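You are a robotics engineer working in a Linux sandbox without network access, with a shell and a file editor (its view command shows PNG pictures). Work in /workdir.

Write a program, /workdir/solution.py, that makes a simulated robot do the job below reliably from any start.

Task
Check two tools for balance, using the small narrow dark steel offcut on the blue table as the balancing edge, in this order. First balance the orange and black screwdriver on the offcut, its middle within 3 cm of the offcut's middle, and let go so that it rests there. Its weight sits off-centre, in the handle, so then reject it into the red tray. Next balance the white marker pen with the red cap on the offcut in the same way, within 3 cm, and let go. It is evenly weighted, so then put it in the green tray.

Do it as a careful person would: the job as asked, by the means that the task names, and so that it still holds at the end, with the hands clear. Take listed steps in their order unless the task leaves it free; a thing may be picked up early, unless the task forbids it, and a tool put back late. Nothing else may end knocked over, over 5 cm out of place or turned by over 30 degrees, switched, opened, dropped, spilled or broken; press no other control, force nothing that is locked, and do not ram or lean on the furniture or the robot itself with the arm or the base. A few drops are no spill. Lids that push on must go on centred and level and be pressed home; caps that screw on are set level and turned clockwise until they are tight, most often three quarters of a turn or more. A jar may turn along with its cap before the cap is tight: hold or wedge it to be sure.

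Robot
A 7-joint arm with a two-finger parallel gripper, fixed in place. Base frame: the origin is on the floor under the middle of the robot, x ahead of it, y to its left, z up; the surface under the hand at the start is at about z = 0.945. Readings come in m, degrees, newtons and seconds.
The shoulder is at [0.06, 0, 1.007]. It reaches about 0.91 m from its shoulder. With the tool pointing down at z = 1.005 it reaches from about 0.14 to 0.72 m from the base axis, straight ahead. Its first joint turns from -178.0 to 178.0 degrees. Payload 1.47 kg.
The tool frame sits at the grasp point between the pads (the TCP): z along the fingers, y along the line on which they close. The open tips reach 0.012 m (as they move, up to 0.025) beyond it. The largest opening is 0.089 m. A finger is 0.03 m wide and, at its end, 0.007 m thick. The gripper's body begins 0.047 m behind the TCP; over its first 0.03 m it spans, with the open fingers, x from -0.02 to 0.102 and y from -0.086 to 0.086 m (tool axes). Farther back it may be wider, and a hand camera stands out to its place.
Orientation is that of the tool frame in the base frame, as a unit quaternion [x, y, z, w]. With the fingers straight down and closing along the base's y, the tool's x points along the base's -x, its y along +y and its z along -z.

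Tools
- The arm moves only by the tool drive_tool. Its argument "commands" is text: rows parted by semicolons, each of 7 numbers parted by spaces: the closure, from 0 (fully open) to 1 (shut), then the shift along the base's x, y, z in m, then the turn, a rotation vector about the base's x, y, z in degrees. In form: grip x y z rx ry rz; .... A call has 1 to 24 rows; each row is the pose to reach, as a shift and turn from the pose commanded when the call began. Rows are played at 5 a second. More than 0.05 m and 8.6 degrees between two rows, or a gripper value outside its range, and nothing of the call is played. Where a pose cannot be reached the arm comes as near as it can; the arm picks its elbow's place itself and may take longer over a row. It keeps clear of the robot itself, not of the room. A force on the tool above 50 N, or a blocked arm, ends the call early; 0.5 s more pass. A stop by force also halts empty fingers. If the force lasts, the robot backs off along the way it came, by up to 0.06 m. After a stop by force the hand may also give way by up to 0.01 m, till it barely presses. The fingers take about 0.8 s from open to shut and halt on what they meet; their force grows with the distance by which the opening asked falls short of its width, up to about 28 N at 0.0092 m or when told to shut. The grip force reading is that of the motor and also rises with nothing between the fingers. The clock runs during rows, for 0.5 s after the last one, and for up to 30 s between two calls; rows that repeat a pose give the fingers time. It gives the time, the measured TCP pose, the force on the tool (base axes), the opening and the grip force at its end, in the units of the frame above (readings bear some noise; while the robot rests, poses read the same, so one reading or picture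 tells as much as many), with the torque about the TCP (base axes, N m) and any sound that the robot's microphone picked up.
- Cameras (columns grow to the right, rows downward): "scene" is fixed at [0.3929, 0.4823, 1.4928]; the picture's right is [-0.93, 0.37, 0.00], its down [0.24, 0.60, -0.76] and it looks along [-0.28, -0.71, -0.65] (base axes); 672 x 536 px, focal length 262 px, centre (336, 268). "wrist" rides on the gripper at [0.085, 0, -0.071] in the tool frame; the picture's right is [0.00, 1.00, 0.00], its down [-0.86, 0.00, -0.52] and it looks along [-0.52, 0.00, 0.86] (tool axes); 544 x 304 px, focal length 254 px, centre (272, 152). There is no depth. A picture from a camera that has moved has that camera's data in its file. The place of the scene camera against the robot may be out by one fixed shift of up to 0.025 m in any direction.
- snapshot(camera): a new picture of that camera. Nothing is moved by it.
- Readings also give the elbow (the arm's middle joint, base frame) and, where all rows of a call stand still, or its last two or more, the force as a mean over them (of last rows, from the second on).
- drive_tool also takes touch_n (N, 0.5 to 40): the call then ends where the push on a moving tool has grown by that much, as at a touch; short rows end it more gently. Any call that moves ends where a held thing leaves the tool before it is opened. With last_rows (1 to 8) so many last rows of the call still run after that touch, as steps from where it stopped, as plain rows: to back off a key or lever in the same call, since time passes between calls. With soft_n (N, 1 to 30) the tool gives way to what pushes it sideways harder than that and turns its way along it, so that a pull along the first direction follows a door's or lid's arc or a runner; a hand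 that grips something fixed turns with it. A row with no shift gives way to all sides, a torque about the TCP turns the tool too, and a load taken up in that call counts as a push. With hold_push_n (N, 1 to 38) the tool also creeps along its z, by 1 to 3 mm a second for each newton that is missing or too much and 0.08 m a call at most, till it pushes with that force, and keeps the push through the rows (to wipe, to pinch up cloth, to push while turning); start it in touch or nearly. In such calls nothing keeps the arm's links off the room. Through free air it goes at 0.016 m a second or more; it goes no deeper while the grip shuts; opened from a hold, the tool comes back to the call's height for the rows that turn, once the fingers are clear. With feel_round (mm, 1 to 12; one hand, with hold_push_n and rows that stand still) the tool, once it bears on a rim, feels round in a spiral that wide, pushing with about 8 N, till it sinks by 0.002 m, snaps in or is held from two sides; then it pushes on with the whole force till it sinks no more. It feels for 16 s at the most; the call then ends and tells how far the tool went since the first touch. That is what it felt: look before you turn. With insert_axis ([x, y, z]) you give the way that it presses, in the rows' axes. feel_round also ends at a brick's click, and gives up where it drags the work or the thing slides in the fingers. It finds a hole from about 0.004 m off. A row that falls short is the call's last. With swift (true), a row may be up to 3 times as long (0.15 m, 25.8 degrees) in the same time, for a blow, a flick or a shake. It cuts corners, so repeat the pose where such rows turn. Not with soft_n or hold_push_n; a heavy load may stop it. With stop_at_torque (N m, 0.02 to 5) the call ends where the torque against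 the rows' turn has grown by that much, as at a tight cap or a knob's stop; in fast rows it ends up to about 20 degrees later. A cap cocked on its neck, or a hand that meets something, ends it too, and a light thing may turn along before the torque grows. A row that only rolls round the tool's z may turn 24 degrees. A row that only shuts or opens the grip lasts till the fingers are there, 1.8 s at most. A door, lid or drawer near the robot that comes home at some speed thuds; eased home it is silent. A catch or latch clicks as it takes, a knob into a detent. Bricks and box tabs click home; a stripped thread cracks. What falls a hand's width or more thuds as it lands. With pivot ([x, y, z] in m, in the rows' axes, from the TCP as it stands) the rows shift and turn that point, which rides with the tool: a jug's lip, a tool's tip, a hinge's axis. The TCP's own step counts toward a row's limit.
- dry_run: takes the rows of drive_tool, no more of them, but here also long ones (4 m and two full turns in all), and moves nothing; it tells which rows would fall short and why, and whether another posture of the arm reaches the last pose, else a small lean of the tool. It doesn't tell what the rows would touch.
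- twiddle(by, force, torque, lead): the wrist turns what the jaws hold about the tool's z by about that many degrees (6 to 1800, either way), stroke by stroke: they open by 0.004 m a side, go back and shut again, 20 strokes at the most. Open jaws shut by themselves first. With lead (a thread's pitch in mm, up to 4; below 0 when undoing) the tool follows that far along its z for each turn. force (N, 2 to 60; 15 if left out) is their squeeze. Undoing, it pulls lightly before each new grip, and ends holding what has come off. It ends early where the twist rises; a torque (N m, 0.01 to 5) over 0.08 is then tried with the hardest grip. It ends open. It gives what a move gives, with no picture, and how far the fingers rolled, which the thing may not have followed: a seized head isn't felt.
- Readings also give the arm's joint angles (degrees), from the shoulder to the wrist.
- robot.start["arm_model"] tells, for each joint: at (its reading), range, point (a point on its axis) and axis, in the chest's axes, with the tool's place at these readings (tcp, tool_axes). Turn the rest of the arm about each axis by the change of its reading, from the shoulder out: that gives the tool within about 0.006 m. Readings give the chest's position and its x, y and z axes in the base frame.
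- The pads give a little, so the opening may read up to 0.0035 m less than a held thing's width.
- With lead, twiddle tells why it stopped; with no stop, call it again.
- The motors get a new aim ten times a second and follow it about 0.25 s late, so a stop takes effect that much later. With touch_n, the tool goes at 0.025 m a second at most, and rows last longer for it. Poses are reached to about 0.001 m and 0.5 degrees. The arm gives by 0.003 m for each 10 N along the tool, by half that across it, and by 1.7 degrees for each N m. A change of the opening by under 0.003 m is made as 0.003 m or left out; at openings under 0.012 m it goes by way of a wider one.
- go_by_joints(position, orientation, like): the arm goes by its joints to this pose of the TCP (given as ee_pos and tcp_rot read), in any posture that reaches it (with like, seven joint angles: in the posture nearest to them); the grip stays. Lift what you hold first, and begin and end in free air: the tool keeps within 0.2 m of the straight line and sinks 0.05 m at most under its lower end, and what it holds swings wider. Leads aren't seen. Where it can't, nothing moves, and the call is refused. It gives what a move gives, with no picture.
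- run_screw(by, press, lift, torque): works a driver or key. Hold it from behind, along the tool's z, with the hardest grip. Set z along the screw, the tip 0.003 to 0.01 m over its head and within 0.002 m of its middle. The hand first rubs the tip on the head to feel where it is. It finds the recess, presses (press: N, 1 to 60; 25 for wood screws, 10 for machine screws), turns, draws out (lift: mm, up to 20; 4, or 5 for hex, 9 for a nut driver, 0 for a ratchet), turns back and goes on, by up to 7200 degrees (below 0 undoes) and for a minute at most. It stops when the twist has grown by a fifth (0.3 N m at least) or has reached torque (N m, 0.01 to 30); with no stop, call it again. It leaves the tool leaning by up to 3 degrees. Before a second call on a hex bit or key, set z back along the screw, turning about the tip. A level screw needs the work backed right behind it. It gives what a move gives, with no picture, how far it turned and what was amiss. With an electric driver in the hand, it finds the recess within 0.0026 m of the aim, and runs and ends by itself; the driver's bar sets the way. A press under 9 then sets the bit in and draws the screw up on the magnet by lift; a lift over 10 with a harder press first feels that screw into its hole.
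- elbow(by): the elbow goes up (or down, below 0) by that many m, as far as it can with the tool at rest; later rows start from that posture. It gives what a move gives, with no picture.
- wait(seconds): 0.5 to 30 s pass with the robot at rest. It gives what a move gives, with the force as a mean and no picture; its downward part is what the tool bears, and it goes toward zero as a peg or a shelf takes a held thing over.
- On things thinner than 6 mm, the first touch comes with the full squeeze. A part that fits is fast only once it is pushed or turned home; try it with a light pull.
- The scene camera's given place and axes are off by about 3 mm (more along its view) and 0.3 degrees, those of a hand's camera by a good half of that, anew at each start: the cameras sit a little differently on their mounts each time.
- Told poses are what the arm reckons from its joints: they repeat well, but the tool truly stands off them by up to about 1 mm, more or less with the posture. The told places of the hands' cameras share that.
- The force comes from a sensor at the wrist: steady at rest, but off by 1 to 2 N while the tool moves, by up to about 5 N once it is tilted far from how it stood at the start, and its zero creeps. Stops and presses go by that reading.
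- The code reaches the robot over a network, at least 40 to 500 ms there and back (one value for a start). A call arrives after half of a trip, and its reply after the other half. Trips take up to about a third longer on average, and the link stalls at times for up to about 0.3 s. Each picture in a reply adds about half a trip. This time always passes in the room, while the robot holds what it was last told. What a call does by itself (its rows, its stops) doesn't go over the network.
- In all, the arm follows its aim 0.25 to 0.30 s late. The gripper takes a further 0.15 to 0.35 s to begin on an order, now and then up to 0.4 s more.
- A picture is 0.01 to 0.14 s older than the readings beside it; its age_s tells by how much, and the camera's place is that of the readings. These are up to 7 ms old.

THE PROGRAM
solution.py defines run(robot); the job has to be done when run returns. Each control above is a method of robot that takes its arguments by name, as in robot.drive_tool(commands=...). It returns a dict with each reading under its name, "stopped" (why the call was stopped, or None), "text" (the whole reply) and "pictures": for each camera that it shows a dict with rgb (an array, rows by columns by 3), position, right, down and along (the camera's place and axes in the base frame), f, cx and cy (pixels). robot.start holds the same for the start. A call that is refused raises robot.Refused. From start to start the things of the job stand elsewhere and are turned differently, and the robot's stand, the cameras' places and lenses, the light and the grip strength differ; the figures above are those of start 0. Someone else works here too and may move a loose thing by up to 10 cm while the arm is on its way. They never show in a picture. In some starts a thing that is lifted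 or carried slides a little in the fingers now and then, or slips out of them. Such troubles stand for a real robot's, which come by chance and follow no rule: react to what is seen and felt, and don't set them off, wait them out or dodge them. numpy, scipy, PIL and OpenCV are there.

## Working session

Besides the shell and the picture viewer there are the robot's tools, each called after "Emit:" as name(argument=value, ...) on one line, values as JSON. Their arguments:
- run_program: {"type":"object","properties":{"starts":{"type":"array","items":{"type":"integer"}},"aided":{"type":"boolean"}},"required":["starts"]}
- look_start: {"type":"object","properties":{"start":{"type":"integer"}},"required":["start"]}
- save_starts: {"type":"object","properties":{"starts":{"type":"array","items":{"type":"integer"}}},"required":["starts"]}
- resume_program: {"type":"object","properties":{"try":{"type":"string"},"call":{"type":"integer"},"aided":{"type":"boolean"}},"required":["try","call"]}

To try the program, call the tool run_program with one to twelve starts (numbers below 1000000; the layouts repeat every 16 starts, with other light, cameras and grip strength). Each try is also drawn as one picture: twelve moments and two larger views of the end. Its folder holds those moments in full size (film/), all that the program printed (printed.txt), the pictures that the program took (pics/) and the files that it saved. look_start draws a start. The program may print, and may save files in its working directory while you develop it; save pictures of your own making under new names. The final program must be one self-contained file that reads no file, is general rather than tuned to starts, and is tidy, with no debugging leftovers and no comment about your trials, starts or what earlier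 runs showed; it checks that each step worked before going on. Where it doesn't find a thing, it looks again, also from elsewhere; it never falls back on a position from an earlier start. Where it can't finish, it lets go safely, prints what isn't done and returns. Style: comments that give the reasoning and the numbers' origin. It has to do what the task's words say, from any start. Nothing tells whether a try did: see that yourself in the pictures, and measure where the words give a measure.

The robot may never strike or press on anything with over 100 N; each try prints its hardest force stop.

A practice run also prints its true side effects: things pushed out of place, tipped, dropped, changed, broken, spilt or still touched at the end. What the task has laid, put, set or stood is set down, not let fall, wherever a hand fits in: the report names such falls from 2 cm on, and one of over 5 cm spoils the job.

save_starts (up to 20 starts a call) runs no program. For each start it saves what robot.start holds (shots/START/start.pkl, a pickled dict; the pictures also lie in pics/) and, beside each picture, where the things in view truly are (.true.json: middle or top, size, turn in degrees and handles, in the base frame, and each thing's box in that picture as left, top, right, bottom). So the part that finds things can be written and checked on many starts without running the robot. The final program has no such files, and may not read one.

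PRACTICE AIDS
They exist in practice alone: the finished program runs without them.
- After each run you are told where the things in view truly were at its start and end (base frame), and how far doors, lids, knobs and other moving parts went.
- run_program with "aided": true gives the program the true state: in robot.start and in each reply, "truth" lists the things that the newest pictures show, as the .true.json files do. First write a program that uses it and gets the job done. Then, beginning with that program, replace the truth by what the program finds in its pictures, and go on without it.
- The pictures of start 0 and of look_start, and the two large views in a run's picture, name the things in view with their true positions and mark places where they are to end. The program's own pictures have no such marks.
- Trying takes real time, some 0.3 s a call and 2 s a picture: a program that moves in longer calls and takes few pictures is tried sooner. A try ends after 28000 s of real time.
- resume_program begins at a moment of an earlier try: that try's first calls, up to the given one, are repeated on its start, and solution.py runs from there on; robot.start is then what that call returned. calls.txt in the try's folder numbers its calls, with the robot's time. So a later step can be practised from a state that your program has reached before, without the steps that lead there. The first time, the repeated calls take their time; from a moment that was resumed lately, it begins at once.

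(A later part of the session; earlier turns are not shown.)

View /tmp/bal4748.png

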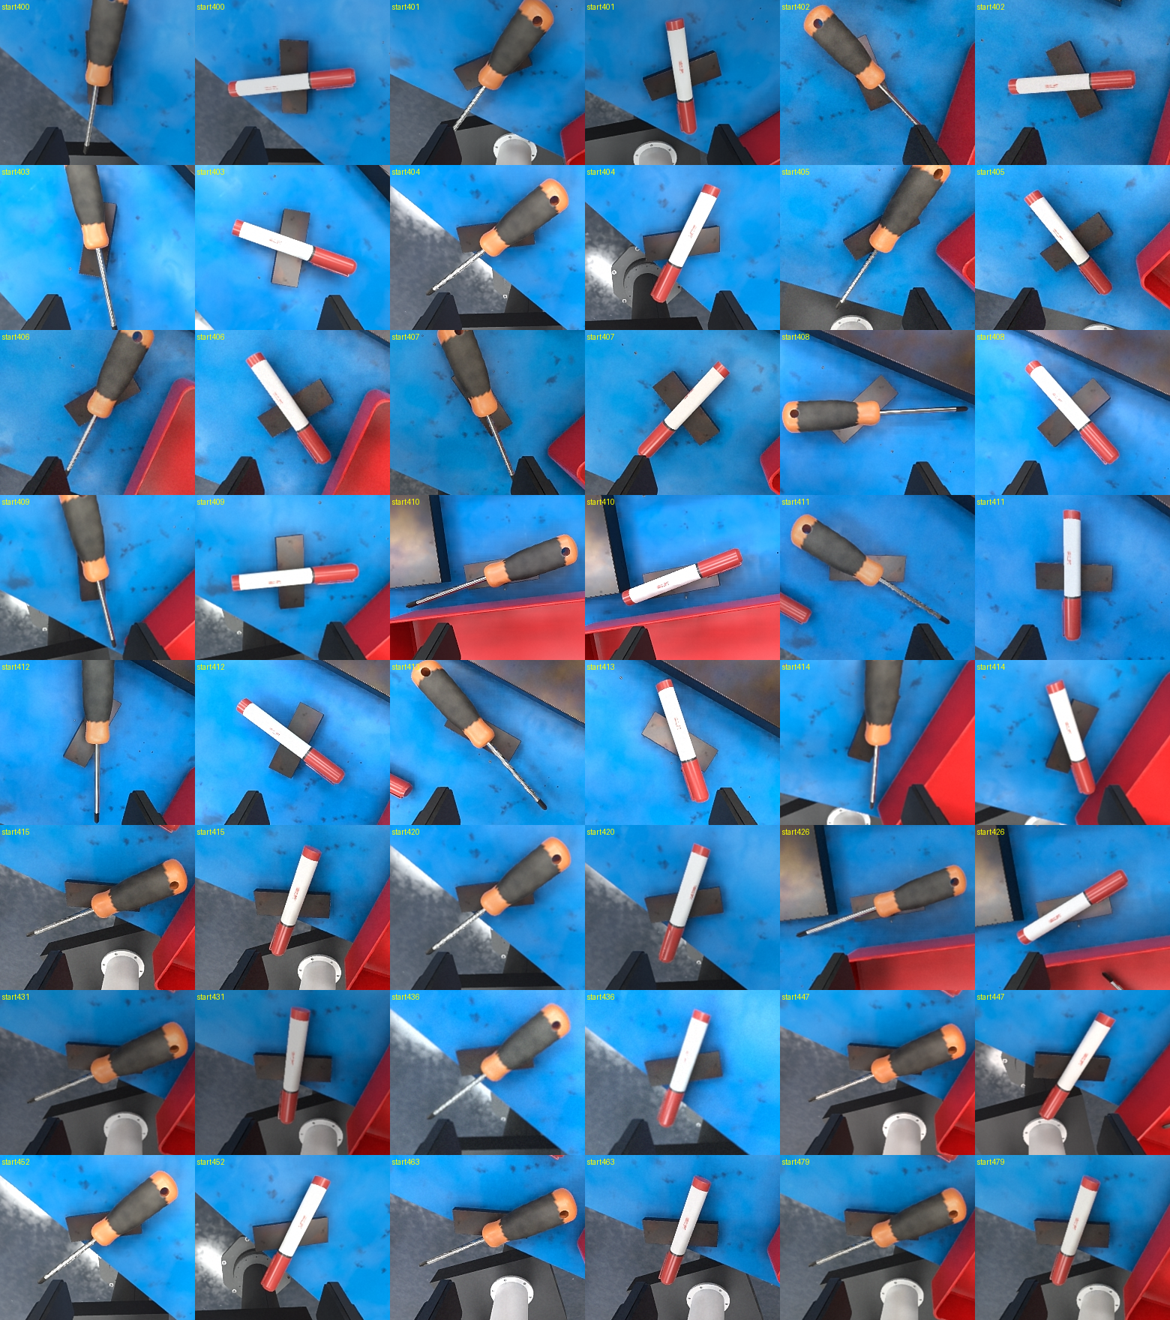

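View /workdir/runs/048_start426/film.png

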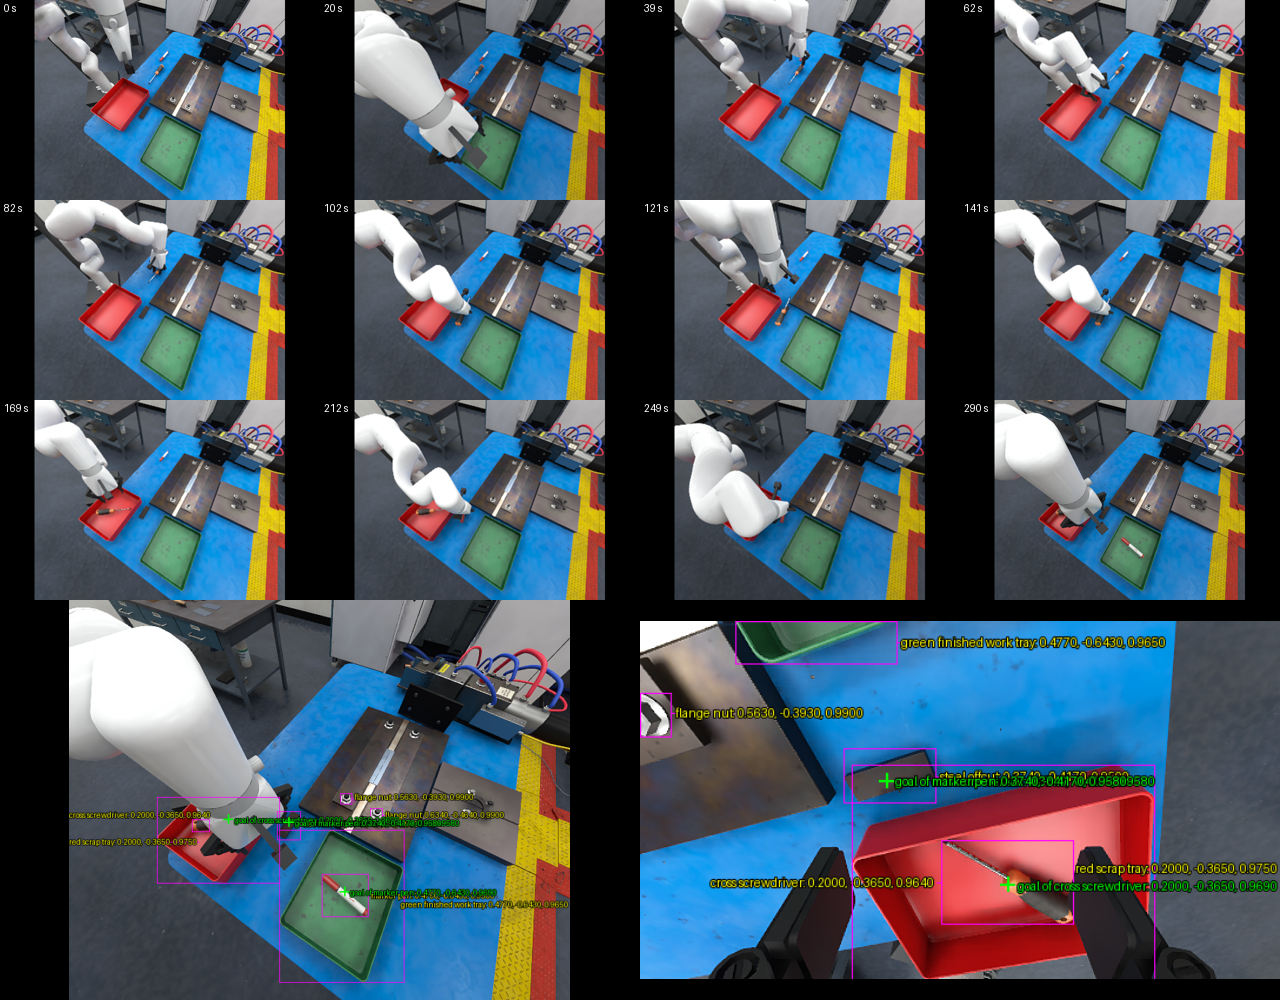

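```bash
cd /workdir && md5sum solution.py dev/final_d.py && wc -l solution.py && python3 -m py_compile solution.py && echo compiled && grep -nE "open\(|pickle|truth|imwrite|imread|\.save\(|np\.load" solution.py; sed -n 1,40p solution.py
```

```text
29aa051cfe8e6baf84edd263ec8e9b7c  solution.py
29aa051cfe8e6baf84edd263ec8e9b7c  dev/final_d.py
1175 solution.py
compiled
"""Check a screwdriver and a marker pen for balance on a steel offcut, then sort them into trays.

Each of the four steps is one transfer: find the tool and its target, choose a grip that suits
both places, pick, carry, set down by touch, let go, and look whether the tool lies as it should.
A step that did not work is begun again from wherever the tool then lies.

Things are found by fitting their known shapes to colour edges in the pictures. The scene camera
may be 25 mm out, so it only tells where to look; all that is touched is measured by the wrist
camera. Lengths are in m and angles in rad, in the base frame unless said otherwise. A pose, of a
thing or of the hand, is (x, y, z, yaw, pitch): its middle (the TCP) and the way of its long axis.
"""
import contextlib
import copy
import itertools
from collections import namedtuple

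import cv2
import numpy as np
from scipy.spatial.transform import Rotation

DEG = np.pi / 180
UP = np.array([0.0, 0.0, 1.0])
TABLE_Z = 0.945                          # from the robot's description
SHOULDER = np.array([0.06, 0.0, 1.007])  # likewise
WORK_RADIUS = 1.0                        # the arm's 0.91 m and half a tool: no use looking farther


class Setback(Exception):
    """This attempt at a step cannot go on; the message tells why."""


class Slip(Setback):
    """The held tool has left the fingers."""


def ramp(value, low, high):
    return np.clip((value - low) / (high - low), 0.0, 1.0)


def wrap(angle):
```

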